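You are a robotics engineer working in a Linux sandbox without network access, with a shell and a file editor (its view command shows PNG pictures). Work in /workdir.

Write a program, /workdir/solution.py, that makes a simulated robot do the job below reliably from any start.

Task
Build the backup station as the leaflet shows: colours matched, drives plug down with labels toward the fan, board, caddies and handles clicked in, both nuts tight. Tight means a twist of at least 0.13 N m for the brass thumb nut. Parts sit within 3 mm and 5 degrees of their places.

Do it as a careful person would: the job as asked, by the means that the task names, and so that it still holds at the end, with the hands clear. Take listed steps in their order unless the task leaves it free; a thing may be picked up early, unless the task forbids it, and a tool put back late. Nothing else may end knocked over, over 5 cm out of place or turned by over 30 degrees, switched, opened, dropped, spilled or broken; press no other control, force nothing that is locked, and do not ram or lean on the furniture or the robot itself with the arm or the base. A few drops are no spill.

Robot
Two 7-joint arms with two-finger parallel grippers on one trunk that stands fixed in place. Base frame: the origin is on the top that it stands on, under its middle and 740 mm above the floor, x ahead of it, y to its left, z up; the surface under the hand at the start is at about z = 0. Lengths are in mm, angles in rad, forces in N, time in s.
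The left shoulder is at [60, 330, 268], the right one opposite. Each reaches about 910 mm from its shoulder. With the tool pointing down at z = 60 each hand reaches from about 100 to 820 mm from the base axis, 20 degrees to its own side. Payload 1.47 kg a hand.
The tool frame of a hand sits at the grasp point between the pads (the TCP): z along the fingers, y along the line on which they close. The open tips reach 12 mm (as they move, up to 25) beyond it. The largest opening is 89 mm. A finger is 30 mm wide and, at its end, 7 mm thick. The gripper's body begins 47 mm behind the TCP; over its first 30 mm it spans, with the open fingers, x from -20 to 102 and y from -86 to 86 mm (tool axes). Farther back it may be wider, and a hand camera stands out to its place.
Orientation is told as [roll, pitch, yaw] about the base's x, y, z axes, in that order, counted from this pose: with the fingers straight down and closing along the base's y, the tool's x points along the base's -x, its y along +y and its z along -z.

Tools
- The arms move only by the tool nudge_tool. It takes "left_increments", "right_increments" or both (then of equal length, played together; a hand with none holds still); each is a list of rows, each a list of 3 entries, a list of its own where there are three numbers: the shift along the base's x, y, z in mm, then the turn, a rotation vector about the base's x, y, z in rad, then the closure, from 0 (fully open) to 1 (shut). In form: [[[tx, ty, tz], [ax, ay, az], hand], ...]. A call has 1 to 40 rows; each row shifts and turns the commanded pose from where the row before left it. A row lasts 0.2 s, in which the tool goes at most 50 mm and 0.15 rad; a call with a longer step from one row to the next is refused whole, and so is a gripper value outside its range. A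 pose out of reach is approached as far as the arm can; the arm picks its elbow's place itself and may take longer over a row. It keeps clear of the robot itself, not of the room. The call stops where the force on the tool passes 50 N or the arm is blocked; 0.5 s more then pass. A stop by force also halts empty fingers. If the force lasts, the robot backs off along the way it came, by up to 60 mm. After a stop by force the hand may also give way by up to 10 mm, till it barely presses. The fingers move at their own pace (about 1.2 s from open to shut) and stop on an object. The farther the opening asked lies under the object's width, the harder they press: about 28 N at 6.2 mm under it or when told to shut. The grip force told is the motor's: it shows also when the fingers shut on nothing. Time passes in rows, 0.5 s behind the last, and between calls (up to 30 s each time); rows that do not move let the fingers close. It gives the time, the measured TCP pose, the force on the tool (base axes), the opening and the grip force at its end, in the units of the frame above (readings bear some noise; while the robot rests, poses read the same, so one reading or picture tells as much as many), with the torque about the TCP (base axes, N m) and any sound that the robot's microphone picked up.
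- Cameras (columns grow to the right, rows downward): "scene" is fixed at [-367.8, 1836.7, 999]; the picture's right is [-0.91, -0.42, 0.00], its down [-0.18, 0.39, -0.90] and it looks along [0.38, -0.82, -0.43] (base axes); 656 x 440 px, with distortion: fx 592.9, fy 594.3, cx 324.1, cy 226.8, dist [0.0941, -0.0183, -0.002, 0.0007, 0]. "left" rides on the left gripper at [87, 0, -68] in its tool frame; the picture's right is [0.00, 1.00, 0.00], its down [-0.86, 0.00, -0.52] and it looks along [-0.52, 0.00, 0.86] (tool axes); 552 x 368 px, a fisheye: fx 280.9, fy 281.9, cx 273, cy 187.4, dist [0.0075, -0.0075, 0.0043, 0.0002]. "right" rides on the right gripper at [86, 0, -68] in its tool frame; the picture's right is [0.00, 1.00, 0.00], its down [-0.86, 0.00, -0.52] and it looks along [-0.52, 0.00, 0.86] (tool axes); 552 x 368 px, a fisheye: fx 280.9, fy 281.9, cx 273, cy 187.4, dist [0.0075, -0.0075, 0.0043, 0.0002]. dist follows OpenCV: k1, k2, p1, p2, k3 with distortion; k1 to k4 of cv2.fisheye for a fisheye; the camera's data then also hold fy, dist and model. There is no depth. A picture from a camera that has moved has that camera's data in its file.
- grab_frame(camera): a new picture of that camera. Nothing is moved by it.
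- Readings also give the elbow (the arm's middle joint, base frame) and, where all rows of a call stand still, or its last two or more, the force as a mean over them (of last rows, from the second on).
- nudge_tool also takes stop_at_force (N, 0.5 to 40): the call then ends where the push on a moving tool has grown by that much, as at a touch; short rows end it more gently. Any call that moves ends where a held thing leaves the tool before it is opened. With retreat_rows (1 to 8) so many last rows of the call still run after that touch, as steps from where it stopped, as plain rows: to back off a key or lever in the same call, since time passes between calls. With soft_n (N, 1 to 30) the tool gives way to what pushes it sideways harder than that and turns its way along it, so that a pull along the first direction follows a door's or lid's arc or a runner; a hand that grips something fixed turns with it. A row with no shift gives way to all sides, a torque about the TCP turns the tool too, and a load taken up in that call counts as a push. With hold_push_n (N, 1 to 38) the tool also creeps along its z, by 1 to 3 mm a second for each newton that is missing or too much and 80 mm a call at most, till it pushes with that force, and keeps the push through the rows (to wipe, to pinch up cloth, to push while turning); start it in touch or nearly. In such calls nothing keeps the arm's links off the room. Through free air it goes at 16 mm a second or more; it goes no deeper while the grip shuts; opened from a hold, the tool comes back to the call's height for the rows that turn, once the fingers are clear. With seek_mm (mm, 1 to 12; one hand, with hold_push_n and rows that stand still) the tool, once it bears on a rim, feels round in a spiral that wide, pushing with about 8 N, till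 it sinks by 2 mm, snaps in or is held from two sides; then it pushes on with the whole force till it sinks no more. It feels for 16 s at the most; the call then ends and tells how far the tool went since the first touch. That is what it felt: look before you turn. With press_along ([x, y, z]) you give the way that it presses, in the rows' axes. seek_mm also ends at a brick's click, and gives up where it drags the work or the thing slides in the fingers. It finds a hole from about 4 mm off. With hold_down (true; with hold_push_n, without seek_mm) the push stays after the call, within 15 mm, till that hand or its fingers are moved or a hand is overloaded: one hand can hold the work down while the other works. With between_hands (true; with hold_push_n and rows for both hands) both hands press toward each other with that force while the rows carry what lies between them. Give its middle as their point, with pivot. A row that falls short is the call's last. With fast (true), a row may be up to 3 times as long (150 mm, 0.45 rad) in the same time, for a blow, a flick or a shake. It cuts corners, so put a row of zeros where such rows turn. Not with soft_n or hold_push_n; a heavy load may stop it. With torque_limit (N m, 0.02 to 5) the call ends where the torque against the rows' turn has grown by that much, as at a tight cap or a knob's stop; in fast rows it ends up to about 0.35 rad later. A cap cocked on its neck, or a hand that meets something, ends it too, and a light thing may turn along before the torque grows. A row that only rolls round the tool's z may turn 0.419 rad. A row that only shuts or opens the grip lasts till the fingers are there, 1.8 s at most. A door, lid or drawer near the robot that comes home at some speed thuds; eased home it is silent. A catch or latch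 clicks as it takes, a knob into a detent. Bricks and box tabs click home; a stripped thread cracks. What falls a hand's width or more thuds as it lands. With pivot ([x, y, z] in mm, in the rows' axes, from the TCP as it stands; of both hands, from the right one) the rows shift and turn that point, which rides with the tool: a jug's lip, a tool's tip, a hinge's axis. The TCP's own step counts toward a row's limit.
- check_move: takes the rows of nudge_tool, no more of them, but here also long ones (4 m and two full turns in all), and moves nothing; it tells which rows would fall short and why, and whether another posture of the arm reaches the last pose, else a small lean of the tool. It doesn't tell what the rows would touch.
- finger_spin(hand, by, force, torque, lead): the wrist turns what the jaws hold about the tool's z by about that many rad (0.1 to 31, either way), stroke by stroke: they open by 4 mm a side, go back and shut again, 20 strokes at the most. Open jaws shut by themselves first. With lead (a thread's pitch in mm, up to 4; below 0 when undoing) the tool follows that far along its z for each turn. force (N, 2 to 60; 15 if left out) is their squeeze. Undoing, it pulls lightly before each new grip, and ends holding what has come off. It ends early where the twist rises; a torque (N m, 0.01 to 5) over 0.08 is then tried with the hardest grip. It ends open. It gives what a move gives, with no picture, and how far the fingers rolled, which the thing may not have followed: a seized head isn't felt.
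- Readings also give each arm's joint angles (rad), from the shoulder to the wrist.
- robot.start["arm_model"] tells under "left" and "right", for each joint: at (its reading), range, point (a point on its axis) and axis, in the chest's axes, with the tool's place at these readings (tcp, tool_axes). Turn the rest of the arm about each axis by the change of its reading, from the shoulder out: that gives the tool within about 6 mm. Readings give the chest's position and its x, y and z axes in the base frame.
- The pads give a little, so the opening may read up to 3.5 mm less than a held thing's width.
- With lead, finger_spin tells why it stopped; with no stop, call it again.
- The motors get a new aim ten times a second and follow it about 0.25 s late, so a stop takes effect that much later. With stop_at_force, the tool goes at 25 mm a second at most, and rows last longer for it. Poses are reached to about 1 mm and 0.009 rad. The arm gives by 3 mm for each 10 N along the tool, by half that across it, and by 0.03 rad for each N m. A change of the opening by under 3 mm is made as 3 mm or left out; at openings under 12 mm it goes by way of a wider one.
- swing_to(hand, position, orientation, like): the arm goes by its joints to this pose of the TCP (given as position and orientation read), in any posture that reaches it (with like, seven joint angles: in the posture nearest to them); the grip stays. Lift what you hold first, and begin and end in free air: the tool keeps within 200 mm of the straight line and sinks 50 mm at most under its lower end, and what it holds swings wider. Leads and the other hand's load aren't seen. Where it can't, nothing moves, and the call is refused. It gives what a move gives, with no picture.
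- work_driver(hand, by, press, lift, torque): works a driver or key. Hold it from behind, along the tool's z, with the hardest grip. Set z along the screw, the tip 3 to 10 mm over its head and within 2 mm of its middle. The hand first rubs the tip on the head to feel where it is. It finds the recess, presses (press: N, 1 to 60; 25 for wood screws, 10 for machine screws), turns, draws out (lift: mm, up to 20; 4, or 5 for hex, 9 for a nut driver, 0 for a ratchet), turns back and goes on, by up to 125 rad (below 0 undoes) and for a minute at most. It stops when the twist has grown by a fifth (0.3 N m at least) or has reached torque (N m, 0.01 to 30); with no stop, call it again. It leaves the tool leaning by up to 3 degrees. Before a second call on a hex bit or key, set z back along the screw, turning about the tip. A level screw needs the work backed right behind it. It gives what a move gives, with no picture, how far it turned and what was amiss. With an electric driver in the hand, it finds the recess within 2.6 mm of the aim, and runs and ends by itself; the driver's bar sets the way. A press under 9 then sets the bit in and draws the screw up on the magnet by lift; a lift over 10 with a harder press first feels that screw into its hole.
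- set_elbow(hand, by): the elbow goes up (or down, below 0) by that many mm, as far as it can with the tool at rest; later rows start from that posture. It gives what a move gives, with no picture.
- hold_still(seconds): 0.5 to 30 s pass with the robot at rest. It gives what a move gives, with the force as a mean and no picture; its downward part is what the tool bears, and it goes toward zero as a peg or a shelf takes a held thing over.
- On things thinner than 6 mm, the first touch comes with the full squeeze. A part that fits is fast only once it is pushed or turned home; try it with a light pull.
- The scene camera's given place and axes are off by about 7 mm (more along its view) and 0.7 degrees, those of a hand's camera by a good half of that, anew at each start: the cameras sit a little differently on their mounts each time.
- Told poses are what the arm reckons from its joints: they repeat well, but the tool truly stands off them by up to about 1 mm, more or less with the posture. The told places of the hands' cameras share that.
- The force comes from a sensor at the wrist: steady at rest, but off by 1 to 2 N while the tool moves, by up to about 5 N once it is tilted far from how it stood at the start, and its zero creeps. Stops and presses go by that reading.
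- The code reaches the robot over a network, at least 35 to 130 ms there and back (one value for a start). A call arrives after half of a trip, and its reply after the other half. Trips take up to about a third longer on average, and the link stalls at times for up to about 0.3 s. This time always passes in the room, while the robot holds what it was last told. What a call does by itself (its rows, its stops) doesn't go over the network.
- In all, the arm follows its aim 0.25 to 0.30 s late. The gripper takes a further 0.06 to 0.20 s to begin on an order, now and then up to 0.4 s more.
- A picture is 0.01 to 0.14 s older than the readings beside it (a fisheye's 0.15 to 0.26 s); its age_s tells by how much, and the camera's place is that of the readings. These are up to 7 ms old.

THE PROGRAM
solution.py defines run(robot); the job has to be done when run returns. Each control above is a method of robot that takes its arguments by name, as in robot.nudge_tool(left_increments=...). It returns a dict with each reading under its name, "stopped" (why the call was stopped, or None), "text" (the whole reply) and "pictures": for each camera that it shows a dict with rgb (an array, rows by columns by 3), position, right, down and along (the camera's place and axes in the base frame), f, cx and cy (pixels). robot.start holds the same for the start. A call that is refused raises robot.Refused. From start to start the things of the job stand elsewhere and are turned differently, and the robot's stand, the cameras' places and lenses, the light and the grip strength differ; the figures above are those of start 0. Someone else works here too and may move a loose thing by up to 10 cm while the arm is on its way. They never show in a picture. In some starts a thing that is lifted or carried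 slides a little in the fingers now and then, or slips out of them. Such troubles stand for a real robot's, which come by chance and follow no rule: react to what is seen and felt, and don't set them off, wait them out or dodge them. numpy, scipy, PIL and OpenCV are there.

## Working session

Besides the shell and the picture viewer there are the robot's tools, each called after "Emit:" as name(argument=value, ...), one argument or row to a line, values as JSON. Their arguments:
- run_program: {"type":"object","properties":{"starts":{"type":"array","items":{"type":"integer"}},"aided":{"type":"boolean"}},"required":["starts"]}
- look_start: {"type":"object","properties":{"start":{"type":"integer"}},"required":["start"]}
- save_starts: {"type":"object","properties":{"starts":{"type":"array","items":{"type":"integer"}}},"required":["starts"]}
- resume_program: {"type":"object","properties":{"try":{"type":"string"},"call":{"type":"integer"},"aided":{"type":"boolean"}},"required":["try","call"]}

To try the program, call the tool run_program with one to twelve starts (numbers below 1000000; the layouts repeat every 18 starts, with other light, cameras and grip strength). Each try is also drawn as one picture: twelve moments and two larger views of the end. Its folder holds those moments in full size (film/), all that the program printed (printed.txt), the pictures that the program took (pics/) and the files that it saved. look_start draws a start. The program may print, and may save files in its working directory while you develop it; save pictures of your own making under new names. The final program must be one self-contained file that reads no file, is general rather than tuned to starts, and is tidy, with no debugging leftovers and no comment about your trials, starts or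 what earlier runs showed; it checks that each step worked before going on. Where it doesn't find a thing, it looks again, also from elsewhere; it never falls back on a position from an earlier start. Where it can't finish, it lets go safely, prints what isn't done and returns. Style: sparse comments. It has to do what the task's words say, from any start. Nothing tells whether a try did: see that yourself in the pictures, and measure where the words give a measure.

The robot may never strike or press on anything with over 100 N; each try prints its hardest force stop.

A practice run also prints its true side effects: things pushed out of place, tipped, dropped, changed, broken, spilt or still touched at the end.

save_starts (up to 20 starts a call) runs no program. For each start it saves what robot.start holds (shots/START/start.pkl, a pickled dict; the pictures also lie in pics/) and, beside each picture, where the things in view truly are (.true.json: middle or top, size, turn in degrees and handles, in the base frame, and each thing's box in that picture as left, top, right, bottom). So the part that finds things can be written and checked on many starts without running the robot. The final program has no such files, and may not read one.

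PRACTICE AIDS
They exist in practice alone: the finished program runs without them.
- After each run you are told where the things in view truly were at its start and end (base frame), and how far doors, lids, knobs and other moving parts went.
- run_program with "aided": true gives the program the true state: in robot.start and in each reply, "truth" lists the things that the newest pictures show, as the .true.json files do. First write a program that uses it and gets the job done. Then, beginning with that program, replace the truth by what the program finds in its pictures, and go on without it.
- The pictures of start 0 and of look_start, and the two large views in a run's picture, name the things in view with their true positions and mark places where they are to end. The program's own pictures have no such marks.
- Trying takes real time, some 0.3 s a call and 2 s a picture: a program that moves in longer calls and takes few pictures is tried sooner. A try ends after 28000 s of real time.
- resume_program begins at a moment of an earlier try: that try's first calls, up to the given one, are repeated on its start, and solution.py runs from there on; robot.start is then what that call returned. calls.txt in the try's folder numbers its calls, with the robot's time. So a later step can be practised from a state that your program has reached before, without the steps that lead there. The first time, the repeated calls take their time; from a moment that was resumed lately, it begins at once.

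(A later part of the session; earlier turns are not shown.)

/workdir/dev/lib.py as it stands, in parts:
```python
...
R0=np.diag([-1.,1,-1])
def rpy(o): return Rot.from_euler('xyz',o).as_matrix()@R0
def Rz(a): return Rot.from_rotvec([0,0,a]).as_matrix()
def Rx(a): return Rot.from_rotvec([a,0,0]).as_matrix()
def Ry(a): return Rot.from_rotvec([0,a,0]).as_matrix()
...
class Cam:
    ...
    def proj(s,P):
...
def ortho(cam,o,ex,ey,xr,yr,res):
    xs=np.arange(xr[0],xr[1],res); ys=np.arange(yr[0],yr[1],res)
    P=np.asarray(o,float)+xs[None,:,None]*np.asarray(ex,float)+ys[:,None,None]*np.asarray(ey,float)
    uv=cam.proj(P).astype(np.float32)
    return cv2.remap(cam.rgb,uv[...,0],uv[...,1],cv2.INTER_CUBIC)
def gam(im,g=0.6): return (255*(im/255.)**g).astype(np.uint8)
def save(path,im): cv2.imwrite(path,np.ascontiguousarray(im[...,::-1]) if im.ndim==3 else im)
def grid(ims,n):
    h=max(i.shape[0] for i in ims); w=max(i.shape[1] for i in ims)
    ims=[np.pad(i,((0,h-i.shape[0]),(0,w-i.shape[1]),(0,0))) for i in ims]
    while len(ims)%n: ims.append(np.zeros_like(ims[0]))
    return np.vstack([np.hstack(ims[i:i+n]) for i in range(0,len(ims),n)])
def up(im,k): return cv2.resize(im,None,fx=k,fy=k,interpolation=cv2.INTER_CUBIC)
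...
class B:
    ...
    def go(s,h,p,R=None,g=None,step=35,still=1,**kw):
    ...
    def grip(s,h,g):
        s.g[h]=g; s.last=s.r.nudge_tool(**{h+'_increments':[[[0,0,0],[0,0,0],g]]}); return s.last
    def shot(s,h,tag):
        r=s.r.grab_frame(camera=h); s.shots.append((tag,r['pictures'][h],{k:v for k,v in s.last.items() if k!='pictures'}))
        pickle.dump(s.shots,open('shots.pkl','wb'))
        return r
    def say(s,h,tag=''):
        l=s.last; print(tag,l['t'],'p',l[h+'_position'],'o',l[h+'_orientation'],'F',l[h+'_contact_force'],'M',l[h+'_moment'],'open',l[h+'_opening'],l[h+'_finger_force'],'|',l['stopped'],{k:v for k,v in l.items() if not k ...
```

View /tmp/a.png

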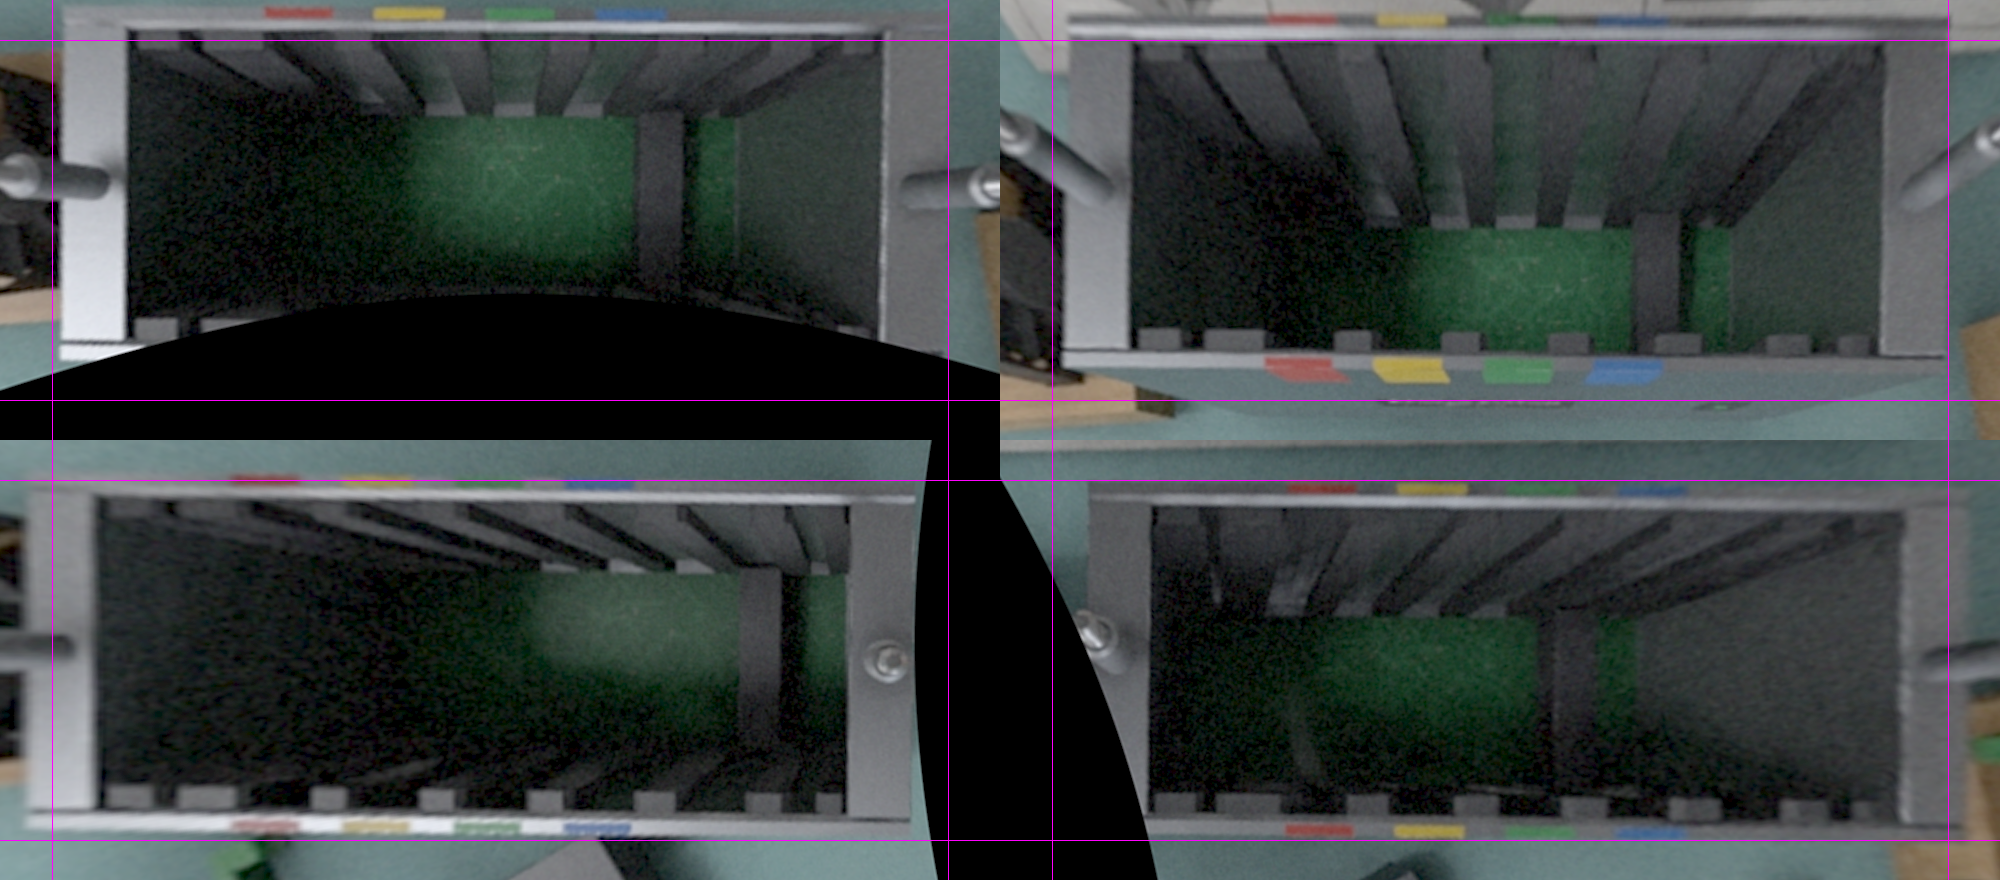

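```bash
cd /workdir; cat > dev/mfit.py <<'E'
"""offline: fit parametric wire models + camera mount to many pictures"""
from lib import *
import copy
from scipy.ndimage import map_coordinates
def corrected(cam,x):
    c=copy.copy(cam); c.c=cam.c+cam.R@x[:3]; c.R=cam.R@Rot.from_rotvec(np.array(x[3:6])/200).as_matrix(); return c
def hidden(eye,P,boxes,eps=0.25):
    if not len(boxes): return np.zeros(len(P),bool)
    b=np.array(boxes,float).reshape(-1,3,2); lo=b.min(2)+eps; hi=b.max(2)-eps
    d=P-eye; d=np.where(np.abs(d)<1e-9,1e-9,d)
    t0=(lo[None]-eye)/d[:,None]; t1=(hi[None]-eye)/d[:,None]
    a=np.minimum(t0,t1).max(2); e=np.maximum(t0,t1).min(2)
    return ((a<e)&(a<1)&(e>0)).any(1)
def finger_mask(cam):
    m=np.ones(cam.rgb.shape[:2],np.uint8)
    cv2.fillPoly(m,[np.array([[40,368],[70,320],[125,235],[165,232],[190,290],[185,350],[350,350],[355,280],[372,232],[412,235],[460,320],[500,368]])],0)
    m[240:345,195:350]=1
    y,x=np.mgrid[:m.shape[0],:m.shape[1]]; m[np.hypot(x-273,y-187)>295]=0; m[:3]=0;m[-3:]=0;m[:,:3]=0;m[:,-3:]=0
    return m
def prep(cam):
    if not hasattr(cam,'lin'):
        cam.lin=cv2.GaussianBlur(cam.rgb.astype(np.float32),(0,0),0.5); cam.mask=finger_mask(cam)
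def locate(cam,uv,tn,n,k):
    s=np.arange(-k-1,k+1.01,0.25); pr=0
    for o in (-1,0,1):
        Q=(uv[:,None]+n[:,None]*s[None,:,None]+tn[:,None]*o).astype(np.float32)
        pr=pr+cv2.remap(cam.lin,Q[...,0],Q[...,1],cv2.INTER_CUBIC,borderMode=cv2.BORDER_REPLICATE)/3
    g=np.linalg.norm(pr[:,4:]-pr[:,:-4],axis=2); s=s[2:-2]
    pk=(g[:,1:-1]>=g[:,:-2])&(g[:,1:-1]>g[:,2:])
    sc=np.where(pk,np.minimum(g[:,1:-1],25)*np.exp(-0.5*(s[1:-1]/(0.7*k))**2),0); j=sc.argmax(1)+1; i=np.arange(len(uv))
    a,b,c=g[i,j-1],g[i,j],g[i,j+1]; off=s[j]+0.25*0.5*(a-c)/np.minimum(a-2*b+c,-1e-6)
    return off,np.where(sc.max(1)>0,b,0)
def samples(segs,cnt):
    segs=np.array(segs,float); i=np.repeat(np.arange(len(segs)),cnt); t=np.concatenate([(np.arange(c)+0.5)/c for c in cnt])
    d=segs[i,1]-segs[i,0]
    return segs[i,0]+d*t[:,None],d/np.linalg.norm(d,axis=1)[:,None],i
def place(par,pre=''):
    R=Rz(np.radians(par[pre+'yaw']))@Ry(np.radians(par.get(pre+'pitch',0)))@Rx(np.radians(par.get(pre+'roll',0)))
    return R,np.array([par[pre+'x'],par[pre+'y'],par.get(pre+'z',0)])
CK=['cx','cy','cz','ca','cb','cc']
def fit(cams,model,par,free,ks=(6,4,3,2,2,1.5,1.5),step=2.5,perview=0,objs=('',),verbose=True,gmin=5):
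    par=dict(par); segs,boxes=model(par)
    cnt=[max(1,int(np.linalg.norm(np.subtract(*s))/step)) for s in segs]
    pv=np.zeros((len(cams),6))
    def cam_of(p,j,pv): return corrected(corrected(cams[j],np.array([p.get(k,0) for k in CK])),pv[j])
    for c in cams: prep(c)
    for k in ks:
        segs,boxes=model(par); P,T,si=samples(segs,cnt); obs=[]
        for j in range(len(cams)):
          c=cam_of(par,j,pv)
          for o in objs:
            R,t=place(par,o); W=P@R.T+t
            uv=c.proj(W); tn=c.proj(W+T@R.T*0.5)-uv; ln=np.linalg.norm(tn,axis=1); tn/=ln[:,None]; n=tn[:,::-1]*[1,-1]
            ok=(uv[:,0]>0)&(uv[:,0]<551)&(uv[:,1]>0)&(uv[:,1]<367)&~hidden(R.T@(c.c-t),P,boxes)&(ln>0.15)
            for o2 in objs:
                if o2!=o: R2,t2=place(par,o2); ok&=~hidden(R2.T@(c.c-t2),(W-t2)@R2,boxes)
            ok[ok]=c.mask[uv[ok,1].astype(int),uv[ok,0].astype(int)]>0
            ii=np.nonzero(ok)[0]
            if not len(ii): continue
            off,g=locate(c,uv[ii],tn[ii],n[ii],k); m=g>gmin; ii=ii[m]
            obs.append((j,o,ii,uv[ii]+n[ii]*off[m,None],n[ii],np.minimum(g[m]/20,1)))
        def res(p,pv):
            P=samples(model(p)[0],cnt)[0]; out=[]
            for j,o,ii,q,n,w in obs:
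                R,t=place(p,o); out.append(((cam_of(p,j,pv).proj(P[ii]@R.T+t)-q)*n).sum(1))
            return np.concatenate(out)
        w0=np.concatenate([o[5] for o in obs]); vj=np.concatenate([np.full(len(o[2]),o[0]) for o in obs])
        r=res(par,pv); J=[]
        for f in free:
            p=dict(par); p[f]=p.get(f,0)+0.01; J.append((res(p,pv)-r)/0.01)
        pri=[1e-2]*len(free); x0=[0]*len(free)
        if perview:
            for a in range(6):
                q=pv.copy(); q[:,a]+=0.01; d=(res(par,q)-r)/0.01
                for j in range(len(cams)): J.append(d*(vj==j)); pri.append(perview); x0.append(pv[j,a])
        J=np.array(J).T; dx=np.zeros(J.shape[1]); pri=np.array(pri)
        for _ in range(6):
            e=r+J@dx; w=w0/(1+(e/(0.2*k))**2)
            dx=-np.linalg.solve(J.T@(J*w[:,None])+np.diag(pri),J.T@(w*r)+pri*x0)
        for f,d in zip(free,dx): par[f]=par.get(f,0)+d
        if perview: pv+=dx[len(free):].reshape(6,-1).T
    if verbose: print('n',len(e),'med',np.median(np.abs(e)).round(3),{f:round(float(par[f]),2) for f in free})
    return par,[cam_of(par,j,pv) for j in range(len(cams))],pv
def draw(c,model,par,objs=('',),k=3,g=0.55,crop=True):
    im=up(gam(c.rgb,g),k); segs,boxes=model(par); P,T,si=samples(segs,[max(1,int(np.linalg.norm(np.subtract(*s))/1.5)) for s in segs]); al=[]
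    for o in objs:
        R,t=place(par,o); W=P@R.T+t; ok=~hidden(R.T@(c.c-t),P,boxes)
        for o2 in objs:
            if o2!=o: R2,t2=place(par,o2); ok&=~hidden(R2.T@(c.c-t2),(W-t2)@R2,boxes)
        uv=(c.proj(W[ok])+0.5)*k-0.5; al.append(uv)
        for u in uv: cv2.circle(im,(int(round(u[0])),int(round(u[1]))),0,(255,0,255),1)
    if crop:
        al=np.vstack(al); a=np.maximum(al.min(0)-20,0).astype(int); b=(al.max(0)+20).astype(int); im=im[a[1]:b[1],a[0]:b[0]]
    return im[::-1,::-1]
def rect(u0,u1,v0,v1,z): return [[(u0,v0,z),(u1,v0,z)],[(u0,v1,z),(u1,v1,z)],[(u0,v0,z),(u0,v1,z)],[(u1,v0,z),(u1,v1,z)]]
def boxedges(u0,u1,v0,v1,z0,z1): return rect(u0,u1,v0,v1,z0)+rect(u0,u1,v0,v1,z1)+[[(u,v,z0),(u,v,z1)] for u in (u0,u1) for v in (v0,v1)]
E
cat > dev/h1.py <<'E'
from mfit import *
S=pickle.load(open('../runs/003_start0/shots.pkl','rb'))
C=[Cam(p) for t,p,l in S]
def housing(p):
    L,W,H=p['L'],p['W'],p['H']; wi=p['wi']; li=p['li']
    s=rect(-L,L,-W,W,H)+[[(u,-wi,H),(u,wi,H)] for u in (-li,li)]
    s+=[[(u*L,v*W,0),(u*L,v*W,H)] for u in (-1,1) for v in (-1,1)]
    for i in range(4):
        for e in (-1,1):
            u=p['m0']+i*p['mp']+e*p['mw']
            for v in (-1,1): s+=[[(u,v*(W-2.5),H),(u,v*(W-0.5),H)]]*3+[[(u,v*W,H-1),(u,v*W,H-9)]]*2
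    b=[(-L,L,wi,W,0,H),(-L,L,-W,-wi,0,H),(-L,-li,-W,W,0,H),(li,L,-W,W,0,H)]
    return s,b
if __name__=='__main__':
    A=Rz(np.radians(-98)); H=np.array([458,-16,95.])
    def px(i,k,x,y):
        x-=1000*(k%2); y-=440*(k//2); return C[i].proj(H+A[:,0]*(x/4-125)-A[:,1]*(y/4-55))
    pts={9:(0,[(62,7,-1,1),(950,9,1,1),(60,358,-1,-1)]),12:(1,[(1070,17,-1,1),(1949,17,1,1),(1063,362,-1,-1),(1945,367,1,-1)]),19:(2,[(30,474,-1,1),(915,483,1,1),(27,823,-1,-1),(911,835,1,-1)]),17:(3,[(1088,483,-1,1),(1971,487,1,1)])}
    from scipy.optimize import least_squares
    def f(x):
        r=[]
        for i,(k,l) in pts.items():
            c=corrected(C[i],x[4:])
            for a,b,u,v in l: r+=list(c.proj(x[:3]+Rz(x[3])@[112*u,45*v,0])-px(i,k,a,b))
        return np.r_[r,x[4:]*0.1]
    o=least_squares(f,np.r_[458,-16,95,np.radians(-98),np.zeros(6)]); print(o.x,np.degrees(o.x[3]),o.fun)
    x=o.x
    par=dict(x=x[0],y=x[1],yaw=np.degrees(x[3]),H=x[2],L=112,W=45,wi=41,li=95.5,m0=-54,mp=28,mw=8.5,**dict(zip(CK,x[4:])))
    cams=[C[i] for i in list(range(8,18))+[19,20]]
    par,cc,pv=fit(cams,housing,par,['x','y','yaw','H','li','m0','mp','mw']+CK,ks=(5,4,3,2,2))
    par,cc,pv=fit(cams,housing,par,['x','y','yaw','H','li','m0','mp','mw','W','L']+CK,ks=(2,2,1.5,1.5),perview=3)
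    print(pv)
    pickle.dump((par,cc),open('/tmp/h1.pkl','wb'))
    R,t=place(par); t=t+[0,0,par['H']]
    ims=[gam(ortho(cc[i],t,R[:,0],-R[:,1],(-120,120),(-50,50),0.125),0.55) for i in (1,4,10)]
    for im in ims:
        for u in range(-110,111,10): im[395:405,int((u+120)*8)]=[255,0,255]
    save('/tmp/a.png',grid(ims,1))
E
cd dev; time python3 h1.py
```

```text
[458.05 -15.78 105.02  -1.71  -1.16  -1.01 -14.79   0.04   3.13  -1.27] -97.76437286391403 [-0.64  0.2   0.73 -0.9  -0.19 -0.19  0.2   1.02  0.15  0.97 -0.26 -1.13 -0.76 -1.53 -0.41  0.25 -1.1   0.7   1.28 -0.57  0.09  0.47  0.77  1.01  0.29 -0.44
 -0.12 -0.1  -1.48  0.    0.31 -0.13]
n 3839 med 0.315 {'x': 458.02, 'y': -15.43, 'yaw': -98.39, 'H': 99.71, 'li': 95.64, 'm0': -51.86, 'mp': 28.0, 'mw': 8.83, 'cx': -0.33, 'cy': -3.08, 'cz': -9.76, 'ca': 0.48, 'cb': 2.05, 'cc': 0.34}
n 3815 med 0.189 {'x': 458.08, 'y': -15.48, 'yaw': -98.39, 'H': 100.32, 'li': 95.78, 'm0': -51.91, 'mp': 28.02, 'mw': 8.8, 'W': 45.08, 'L': 111.98, 'cx': -0.38, 'cy': -2.66, 'cz': -10.43, 'ca': 0.61, 'cb': 2.04, 'cc': 0.31}
[[-0.08 -0.01 -0.08  0.16 -0.06  0.  ]
 [-0.1  -0.3   0.25  0.16 -0.05 -0.03]
 [-0.1  -0.21  0.1   0.14 -0.13  0.01]
 [-0.41  0.41 -0.1  -0.4  -0.12  0.04]
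 [ 0.15  0.03 -0.21 -0.06  0.03 -0.12]
 [ 0.14  0.07 -0.02  0.01  0.03  0.01]
 [-0.13 -0.17  0.01  0.09  0.17 -0.01]
 [-0.04 -0.13  0.08  0.12  0.03  0.12]
 [ 0.22  0.09  0.38 -0.03  0.17  0.02]
 [ 0.25  0.02 -0.33 -0.18  0.08 -0.07]
 [ 0.    0.01  0.03  0.02 -0.09 -0.01]
 [ 0.09  0.18 -0.1  -0.03 -0.06  0.04]]
real	0m1.563s
user	0m1.747s
sys	0m0.302s
```

View /tmp/a.png

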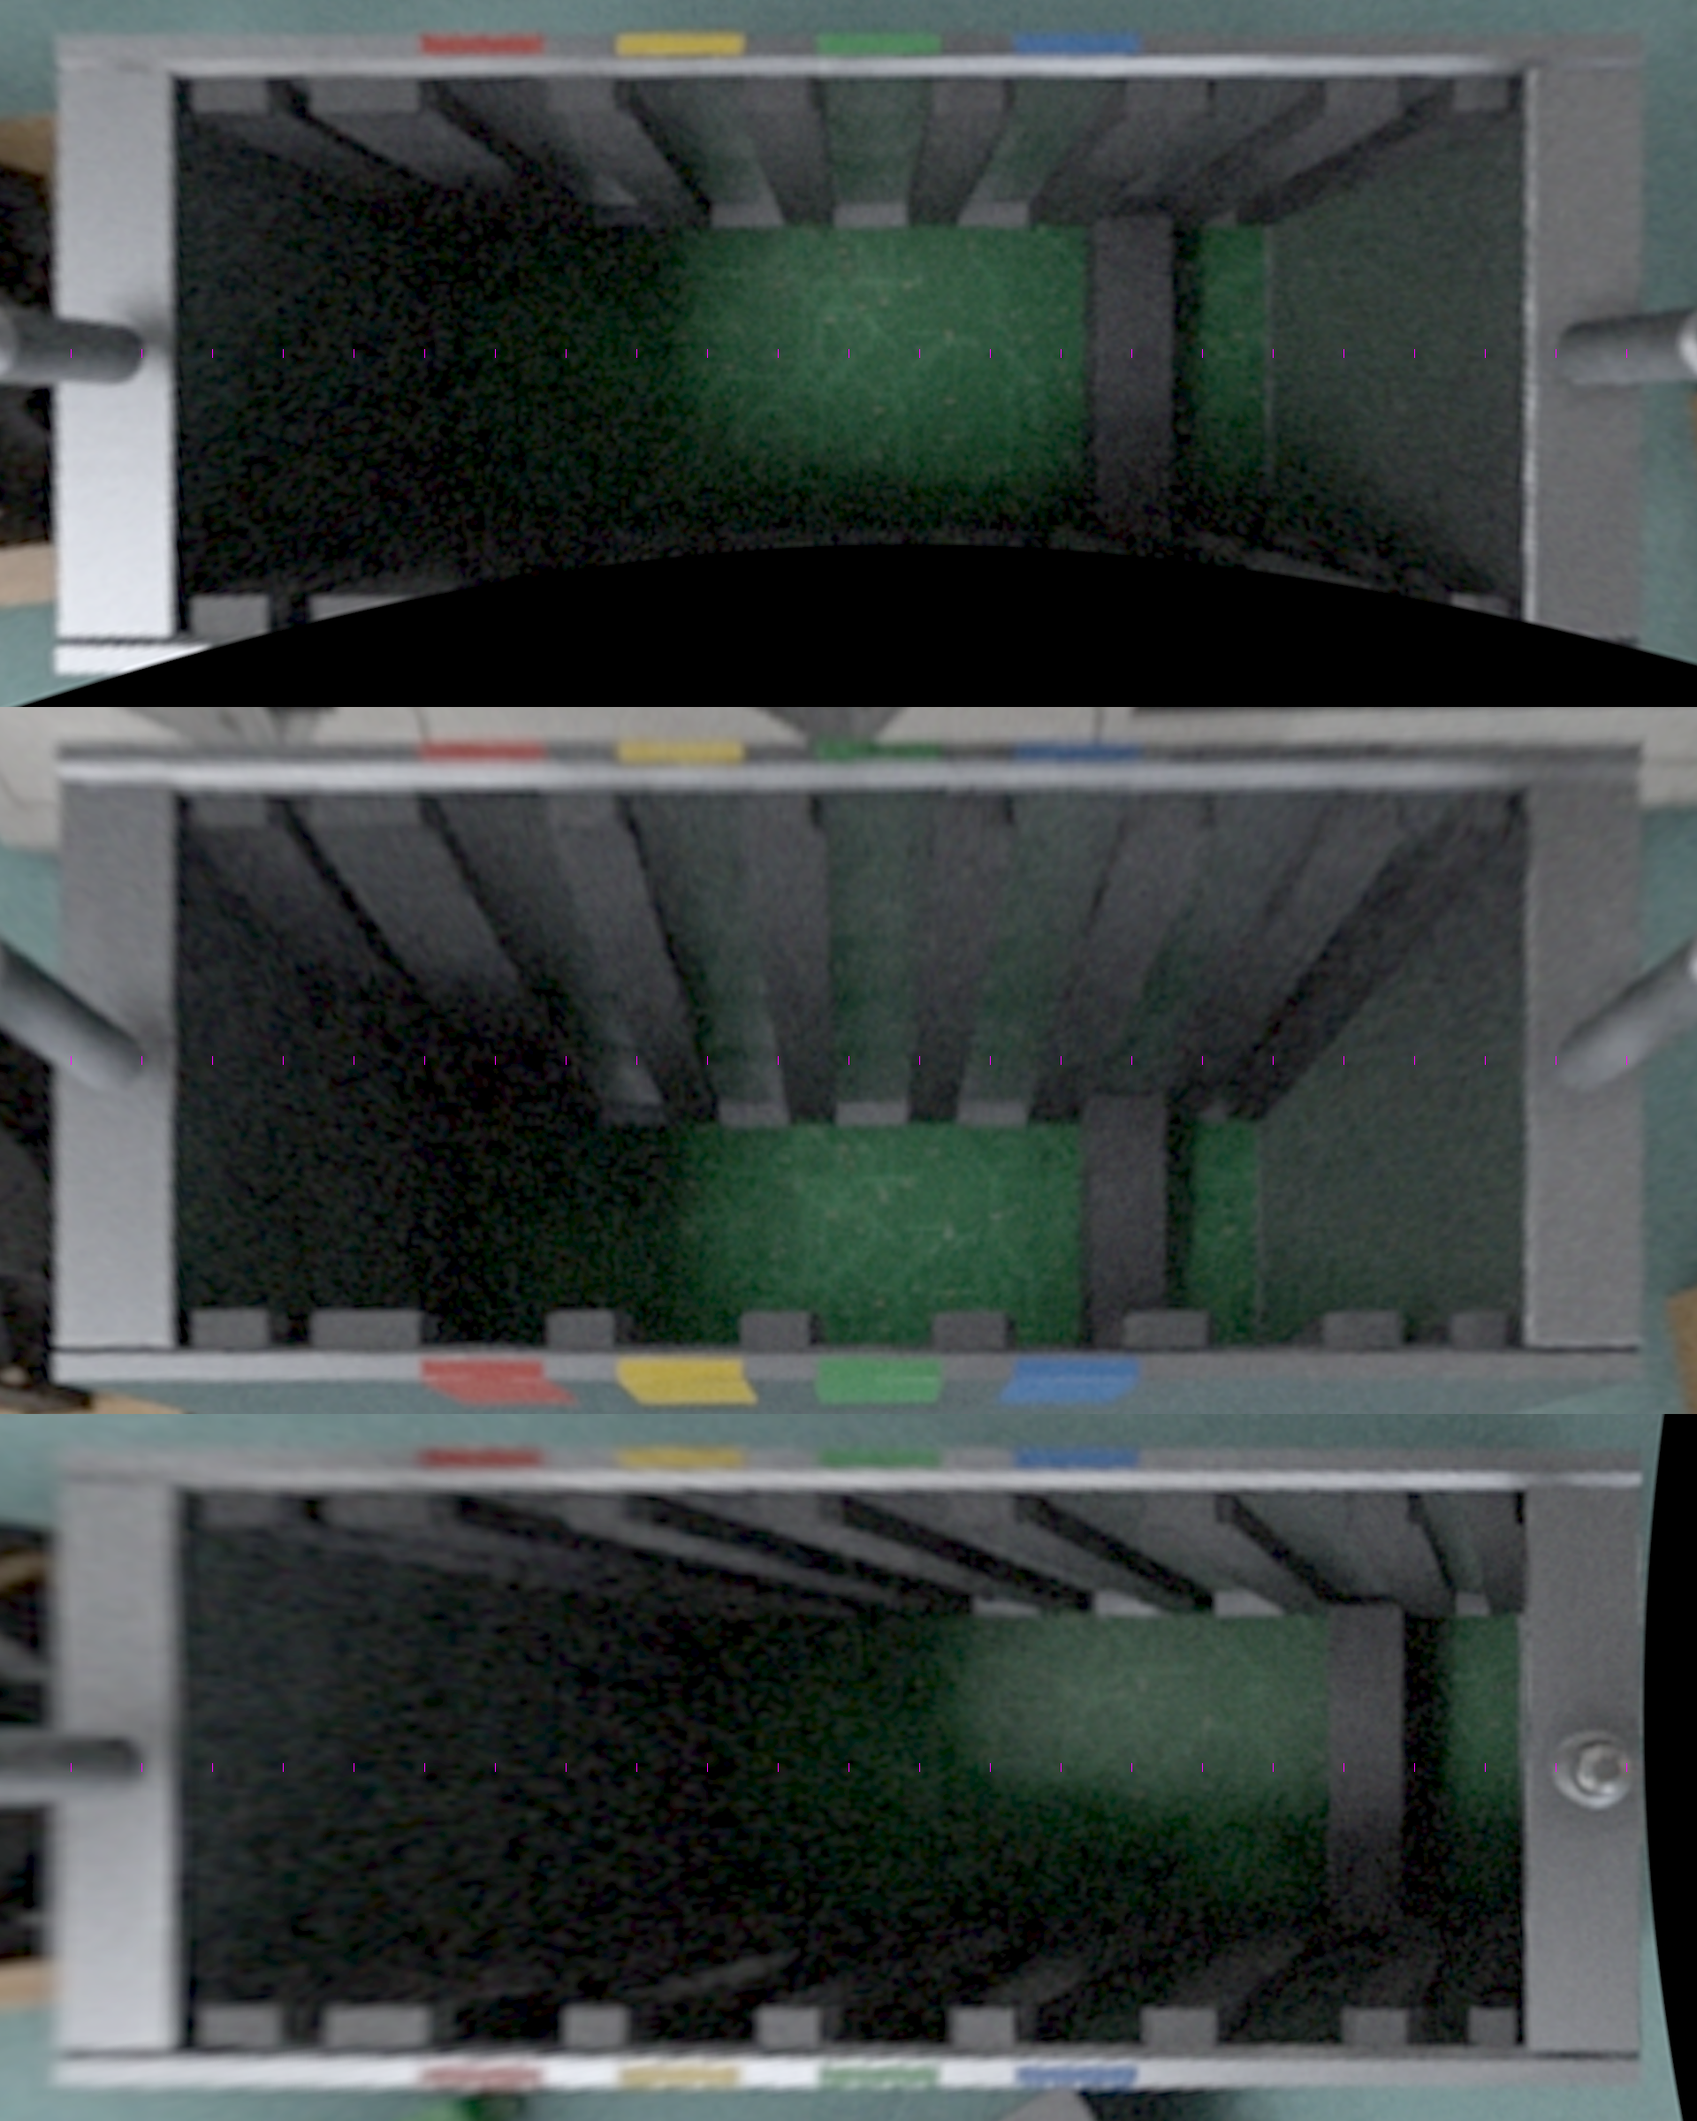

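```bash
cd /workdir; cat >> dev/lib.py <<'E'
def rodr(w):
    return cv2.Rodrigues(np.asarray(w,float))[0]
def logm(R): return Rot.from_matrix(R).as_rotvec()
class Kin:
    def __init__(s,start,h):
        m=start['arm_model'][h]; s.at=np.array(m['at']); s.lim=np.array(m['range']); s.pt=np.array(m['point'])+[0,0,start['chest position'][2]]
        s.ax=np.array(m['axis']); s.ax/=np.linalg.norm(s.ax,axis=1)[:,None]
        s.tcp=np.array(m['tcp'])+[0,0,start['chest position'][2]]; u,_,v=np.linalg.svd(np.array(m['tool_axes']).T); s.R=u@v
    def fk(s,q):
        R=np.eye(3); t=np.zeros(3); P=[];A=[]
        for p,a,d in zip(s.pt,s.ax,q-s.at):
            P.append(R@p+t); A.append(R@a); Q=rodr(a*d); t=t+R@(p-Q@p); R=R@Q
        return R@s.tcp+t,R@s.R,np.array(P),np.array(A)
    def jac(s,q):
        p,R,P,A=s.fk(q); return p,R,np.vstack([np.cross(A,p-P).T/300,A.T])
    def ik(s,q,p,R,n=30,null=0.0,w=np.ones(7)):
        q=np.array(q,float)
        for _ in range(n):
            p1,R1,J=s.jac(q); e=np.r_[(p-p1)/300,logm(R@R1.T)]
            Jw=J*w; Ji=w[:,None]*(Jw.T@np.linalg.inv(Jw@Jw.T+1e-4*np.eye(6))); d=Ji@e
            z=np.zeros(7); z[2]=-q[2]*null; d+=z-Ji@(J@z)
            q+=d*min(1,0.4/max(np.abs(d).max(),1e-9))
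            if np.abs(d).max()<1e-4: break
        return q,np.linalg.norm(e)
E
cd dev; python3 -c "
from lib import *
S=pickle.load(open('../runs/003_start0/shots.pkl','rb')); st=pickle.load(open('../shots/0/start.pkl','rb'))
for h,rg in (('left',range(16)),('right',range(21,26))):
  K=Kin(st,h)
  for i in rg:
    a,b=S[i][2],S[i+1][2]; q=np.array(a[h+'_joint angles']); p0,R0_,_,_=K.fk(q)
    p1=np.array(b[h+'_position']); R1=rpy(b[h+'_orientation']); w=logm(R1@R0_.T)
    for t in np.linspace(0,1,11)[1:]: q,e=K.ik(q,p0+(p1-p0)*t,rodr(w*t)@R0_)
    print(i,p0-a[h+'_position'],q-b[h+'_joint angles'])
"
```

```text
0 [-0.23 -0.12 -0.11] [-0.04 -0.    0.04 -0.   -0.03  0.01  0.02]
1 [ 0.08  0.7  -0.82] [ 0.01  0.   -0.02  0.    0.01 -0.01 -0.  ]
2 [-0.67 -0.53 -0.09] [ 0.01 -0.   -0.01  0.    0.01 -0.   -0.  ]
3 [ 0.24  0.39 -1.04] [ 0.   -0.   -0.01  0.    0.   -0.   -0.  ]
4 [-0.59 -0.52 -0.39] [ 0.01 -0.   -0.01  0.    0.01 -0.   -0.01]
5 [ 0.12 -0.12 -0.18] [-0.03  0.    0.03 -0.   -0.02  0.01  0.01]
6 [0.48 0.32 1.09] [ 0.02  0.   -0.02  0.    0.01 -0.   -0.  ]
7 [0.29 0.05 0.97] [ 0.01 -0.   -0.01  0.    0.   -0.   -0.  ]
8 [ 0.2  -0.05  0.48] [-0.03  0.    0.04  0.   -0.02  0.    0.01]
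9 [-0.07 -0.39  0.25] [ 0.01 -0.   -0.01  0.    0.01 -0.   -0.  ]
10 [ 0.05  0.31 -0.06] [ 0.01 -0.   -0.01  0.    0.01 -0.   -0.  ]
11 [ 0.13 -0.01  0.76] [ 0.01 -0.   -0.01  0.    0.   -0.   -0.  ]
12 [ 0.26 -0.41  0.72] [ 0.01  0.   -0.01 -0.    0.    0.   -0.  ]
13 [-0.51 -0.41  0.13] [ 0.    0.   -0.01  0.    0.   -0.   -0.  ]
14 [-0.45 -0.52  0.27] [-0.04  0.    0.04 -0.   -0.01 -0.    0.01]
15 [-0.41  0.19 -0.  ] [ 0.01 -0.   -0.01  0.    0.    0.   -0.  ]
21 [-0.08  0.16 -0.24] [ 0.01  0.01 -0.01  0.   -0.01 -0.01  0.01]
22 [ 0.1  -0.24  0.34] [-0.01 -0.    0.   -0.    0.    0.   -0.  ]
23 [ 0.05  0.98 -0.49] [-0.01 -0.    0.01 -0.    0.    0.    0.  ]
24 [-0.21 -0.43  0.01] [ 0.01  0.01 -0.01 -0.   -0.01 -0.    0.01]
25 [-0.43 -0.1  -0.16] [ 0.08  0.09 -0.06  0.01 -0.11 -0.04  0.09]
```

```bash
cd /workdir; cat >> dev/lib.py <<'E'
def T(yaw,pitch=0,roll=0): return Rz(yaw)@Ry(pitch)@Rx(roll)@R0
def turn(b,h,d):
    n=int(abs(d)/0.4)+1
    b.last=b.r.nudge_tool(**{h+'_increments':[[[0,0,0],[0,0,d/n],b.g[h]]]*n})
def elbow(b,h,by=200):
    q=b.last[h+'_joint angles']; t=b.last['t']
    try: b.last=b.r.set_elbow(hand=h,by=by)
    except Exception as e: print('ref',e)
    print('elbow',h,q,b.last[h+'_joint angles'],b.last[h+'_elbow'],round(b.last['t']-t,1),b.last['stopped'])
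E
cat > solution.py <<'E'
import sys; sys.path.insert(0,'/workdir/dev')
from lib import *
pi=np.pi
def run(robot):
    b=B(robot); L,Rr='left','right'
    b.go(L,[380,200,300]); b.go(Rr,[380,-250,300])
    elbow(b,L); elbow(b,Rr)
    b.go(L,[400,130,330],T(0)); b.go(Rr,[400,-130,330],T(pi/2,-0.9)); b.shot(Rr,'hand')
    b.go(L,[400,130,330],T(pi/2)); b.shot(Rr,'hand'); b.grip(L,0.8); b.shot(Rr,'hand')
    b.go(L,[400,130,330],T(pi)); b.shot(Rr,'hand'); b.grip(L,0); b.shot(Rr,'hand')
    elbow(b,L)
    b.go(Rr,[380,-250,300],T(pi/2)); b.go(Rr,[380,-250,300],T(pi)); elbow(b,Rr)
    for g in (0.3,0.6,0.8,1,0): b.grip(L,g); b.shot(L,'fing'); b.say(L)
    for p,y,pt in (([476,3,190],pi,0),([440,3,170],pi,0),([476,3,190],pi*1.5,0),([476,3,190],pi,-0.4),([476,3,190],pi/2,0),([476,3,190],0,0),([450,3,180],0,0.4)):
        b.go(L,p,T(y,pt)); b.shot(L,'hous')
    for p,y,pt in (([500,170,150],0,0),([500,230,150],0,0),([500,290,150],0,0),([500,350,150],0,0),([485,250,150],pi/2,0),([485,170,150],pi/2,0),([470,200,150],pi,0),([470,290,150],pi,0),([485,250,150],1.5*pi,0),([485,170,150],1.5*pi,0)):
        b.go(L,p,T(y,pt)); b.shot(L,'drives')
    elbow(b,L)
    b.go(L,[350,250,150],T(pi))
    for p,y,pt in (([204,239,50],pi,0),([204,239,50],1.5*pi,0),([204,239,50],1.25*pi,-0.5),([204,239,50],0.75*pi,-0.5),([204,239,50],0.25*pi,0),([337,171,50],pi/2,0),([337,171,50],0.15,-0.5)):
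        b.go(L,p,T(y,pt)); b.shot(L,'handle')
    b.go(L,[330,171,150],T(0))
    for p,y,pt in (([330,10,90],0,0),([297,10,90],pi/2,0),([270,10,90],pi,0),([297,10,90],1.5*pi,0)):
        b.go(L,p,T(y,pt)); b.shot(L,'lid')
    b.go(L,[330,300,250],T(pi))
    for p,y,pt in (([476,3,190],pi,0),([440,3,170],pi,0),([476,3,190],pi*1.5,0),([476,3,190],pi,-0.4),([476,3,190],pi/2,0),([476,3,190],0.7,0),([450,3,180],0.7,0.4)):
        b.go(Rr,p,T(y,pt)); b.shot(Rr,'hous')
    b.grip(Rr,0.7)
    for p,y,pt in (([390,-300,150],0.3,0),([390,-360,150],0.3,0),([390,-360,150],0.9,0),([390,-300,150],pi/2,0),([390,-200,150],pi/2,0),([380,-380,150],pi,0),([380,-280,150],pi,0),([390,-330,150],1.5*pi,0),([390,-390,150],1.5*pi,0)):
        b.go(Rr,p,T(y,pt)); b.shot(Rr,'rack')
    elbow(b,Rr)
E
cat > dev/sum.sh <<'E'
E
```

```text
(no output)
```

Emit:
run_program(
  starts=[1],
)

```text
start 1: the program ran to its end; ended at 159 s after 123 calls; force stops 0; side effects: pressed on wallx+ with the arm or base; picture: runs/004_start1/film.png
truly, at the start (base frame, mm): backup station housing middle [476.0, 3.0, 68.0], turned -91.0 degrees; backup drive middle [491.0, 325.0, 56.0], turned -94.0 degrees; backup drive middle [489.0, 287.0, 56.0], turned 86.0 degrees; backup drive middle [486.0, 249.0, 56.0], turned 86.0 degrees; backup drive middle [483.0, 211.0, 56.0], turned -94.0 degrees; case fan middle [480.0, 167.0, 46.0], turned -94.0 degrees; dust filter middle [388.0, -412.0, 55.0], turned -93.0 degrees; station lid middle [297.0, 10.0, 21.0], turned -92.0 degrees; red caddy middle [396.0, -243.0, 52.0], turned -93.0 degrees; red caddy handle middle [369.0, 267.0, 10.0], turned -76.0 degrees; yellow caddy middle [392.0, -333.0, 52.0], turned -93.0 degrees; yellow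 caddy handle middle [258.0, 356.0, 8.0], turned -89.0 degrees; green caddy middle [398.0, -199.0, 52.0], turned -93.0 degrees; green caddy handle middle [337.0, 171.0, 10.0], turned -124.0 degrees; blue caddy middle [394.0, -288.0, 52.0], turned -93.0 degrees; blue caddy handle middle [204.0, 239.0, 8.0], turned 160.0 degrees
truly, at the end (base frame, mm): backup station housing middle [476.0, 3.0, 68.0], turned -91.0 degrees; backup drive middle [491.0, 325.0, 56.0], turned -94.0 degrees; backup drive middle [489.0, 287.0, 56.0], turned 86.0 degrees; backup drive middle [486.0, 249.0, 56.0], turned 86.0 degrees; backup drive middle [483.0, 211.0, 56.0], turned -94.0 degrees; case fan middle [480.0, 167.0, 46.0], turned -94.0 degrees; dust filter middle [388.0, -412.0, 55.0], turned -93.0 degrees; station lid middle [297.0, 10.0, 21.0], turned -92.0 degrees; red caddy middle [396.0, -243.0, 52.0], turned -93.0 degrees; yellow caddy middle [392.0, -333.0, 52.0], turned -93.0 degrees; yellow caddy handle middle [258.0, 356.0, 8.0], turned -89.0 degrees; green caddy middle [398.0, -199.0, 52.0], turned -93.0 degrees; green caddy handle middle [337.0, 171.0, 10.0], turned -124.0 degrees; blue caddy middle [394.0, -288.0, 52.0], turned -93.0 degrees; blue caddy handle middle [204.0, 239.0, 8.0], turned 160.0 degrees; controller board middle [390.0, -378.0, 56.0], turned -93.0 degrees
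 to 31 N': '', 'hardest press of base, trunk or arm so far': '248 N', 'stops so far': 3}
 26.1 p [399.1, 129.5, 329.5] o [0.007, -0.009, -3.138] F [-0.3, 0.3, 0.1] M [-0.04, -0.05, 0.0] open 36.1 0.0 | None {'the right forearm leant on something, up to 31 N': '', 'hardest press of base, trunk or arm so far': '248 N', 'stops so far': 3}
 27.5 p [399.1, 129.7, 329.4] o [0.007, -0.009, -3.138] F [-0.1, 0.0, 0.1] M [0.0, -0.02, 0.0] open 17.9 0.1 | None {'the right forearm leant on something, up to 32 N': '', 'hardest press of base, trunk or arm so far': '248 N', 'stops so far': 3}
 28.9 p [398.9, 129.1, 329.1] o [0.009, -0.009, -3.138] F [-0.3, 0.2, 0.5] M [-0.03, -0.05, 0.0] open 0.0 23.0 | None {'the right forearm leant on something, up to 32 N': '', 'hardest press of base, trunk or arm so far': '248 N', 'stops so far': 3}
 31.1 p [399.6, 129.5, 329.7] o [0.01, -0.009, -3.138] F [-0.4, 0.5, -0.1] M [-0.07, -0.06, 0.0] open 88.8 0.0 | None {'the right forearm leant on something, up to 33 N': '', 'hardest press of base, trunk or arm so far': '248 N', 'stops so far': 3}
go [476   3 190] stopped stopped in row 7 (right hand): the arm was blocked (forearm on something outside); the commanded pose is now the measured one [0.1 0.2 0.4] [-4.7  6.4  5.8]
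go [500 170 150] stopped stopped in row 3 (right hand): the arm was blocked (forearm on something outside); the commanded pose is now the measured one [0.7 0.9 0.1] [ -36.4 -125.1   23. ]
go [500 230 150] stopped None [-0.1 -0.1  0. ] [-2.  -2.3 -0.2]
elbow left [-1.792, -0.08, 2.142, 2.227, 0.087, 0.869, 1.866] [-1.792, -0.079, 2.142, 2.229, 0.087, 0.869, 1.866] [114.0, 290.0, 557.9] 1.1 None
go [204 239  50] stopped None [-0.2  0.3  0.2] [30.9  2.7 21.5]
go [204 239  50] stopped None [0.3 0.2 0. ] [31.3  2.6 21.8]
go [330 300 250] stopped stopped in row 4 (right hand): the arm was blocked (forearm on something outside); the commanded pose is now the measured one [0.8 0.8 0.3] [ -26.  -249.2 -138.2]
go [476   3 190] stopped stopped in row 2 (right hand): the arm was blocked (forearm on something outside); the commanded pose is now the measured one [ 0.2 -0.2  0.3] [ -86.1 -247.1  110.5]
go [440   3 170] stopped stopped in row 2 (right hand): the arm was blocked (forearm on something outside); the commanded pose is now the measured one [ 0.2 -0.5  0.4] [ -49.2 -248.3  130.8]
elbow right [2.424, 0.405, -2.609, 2.625, 0.26, 0.887, -1.96] [2.768, 0.358, -2.95, 2.632, 0.087, 0.862, -1.82] [13.0, -300.9, 560.8] 1.4 None
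```

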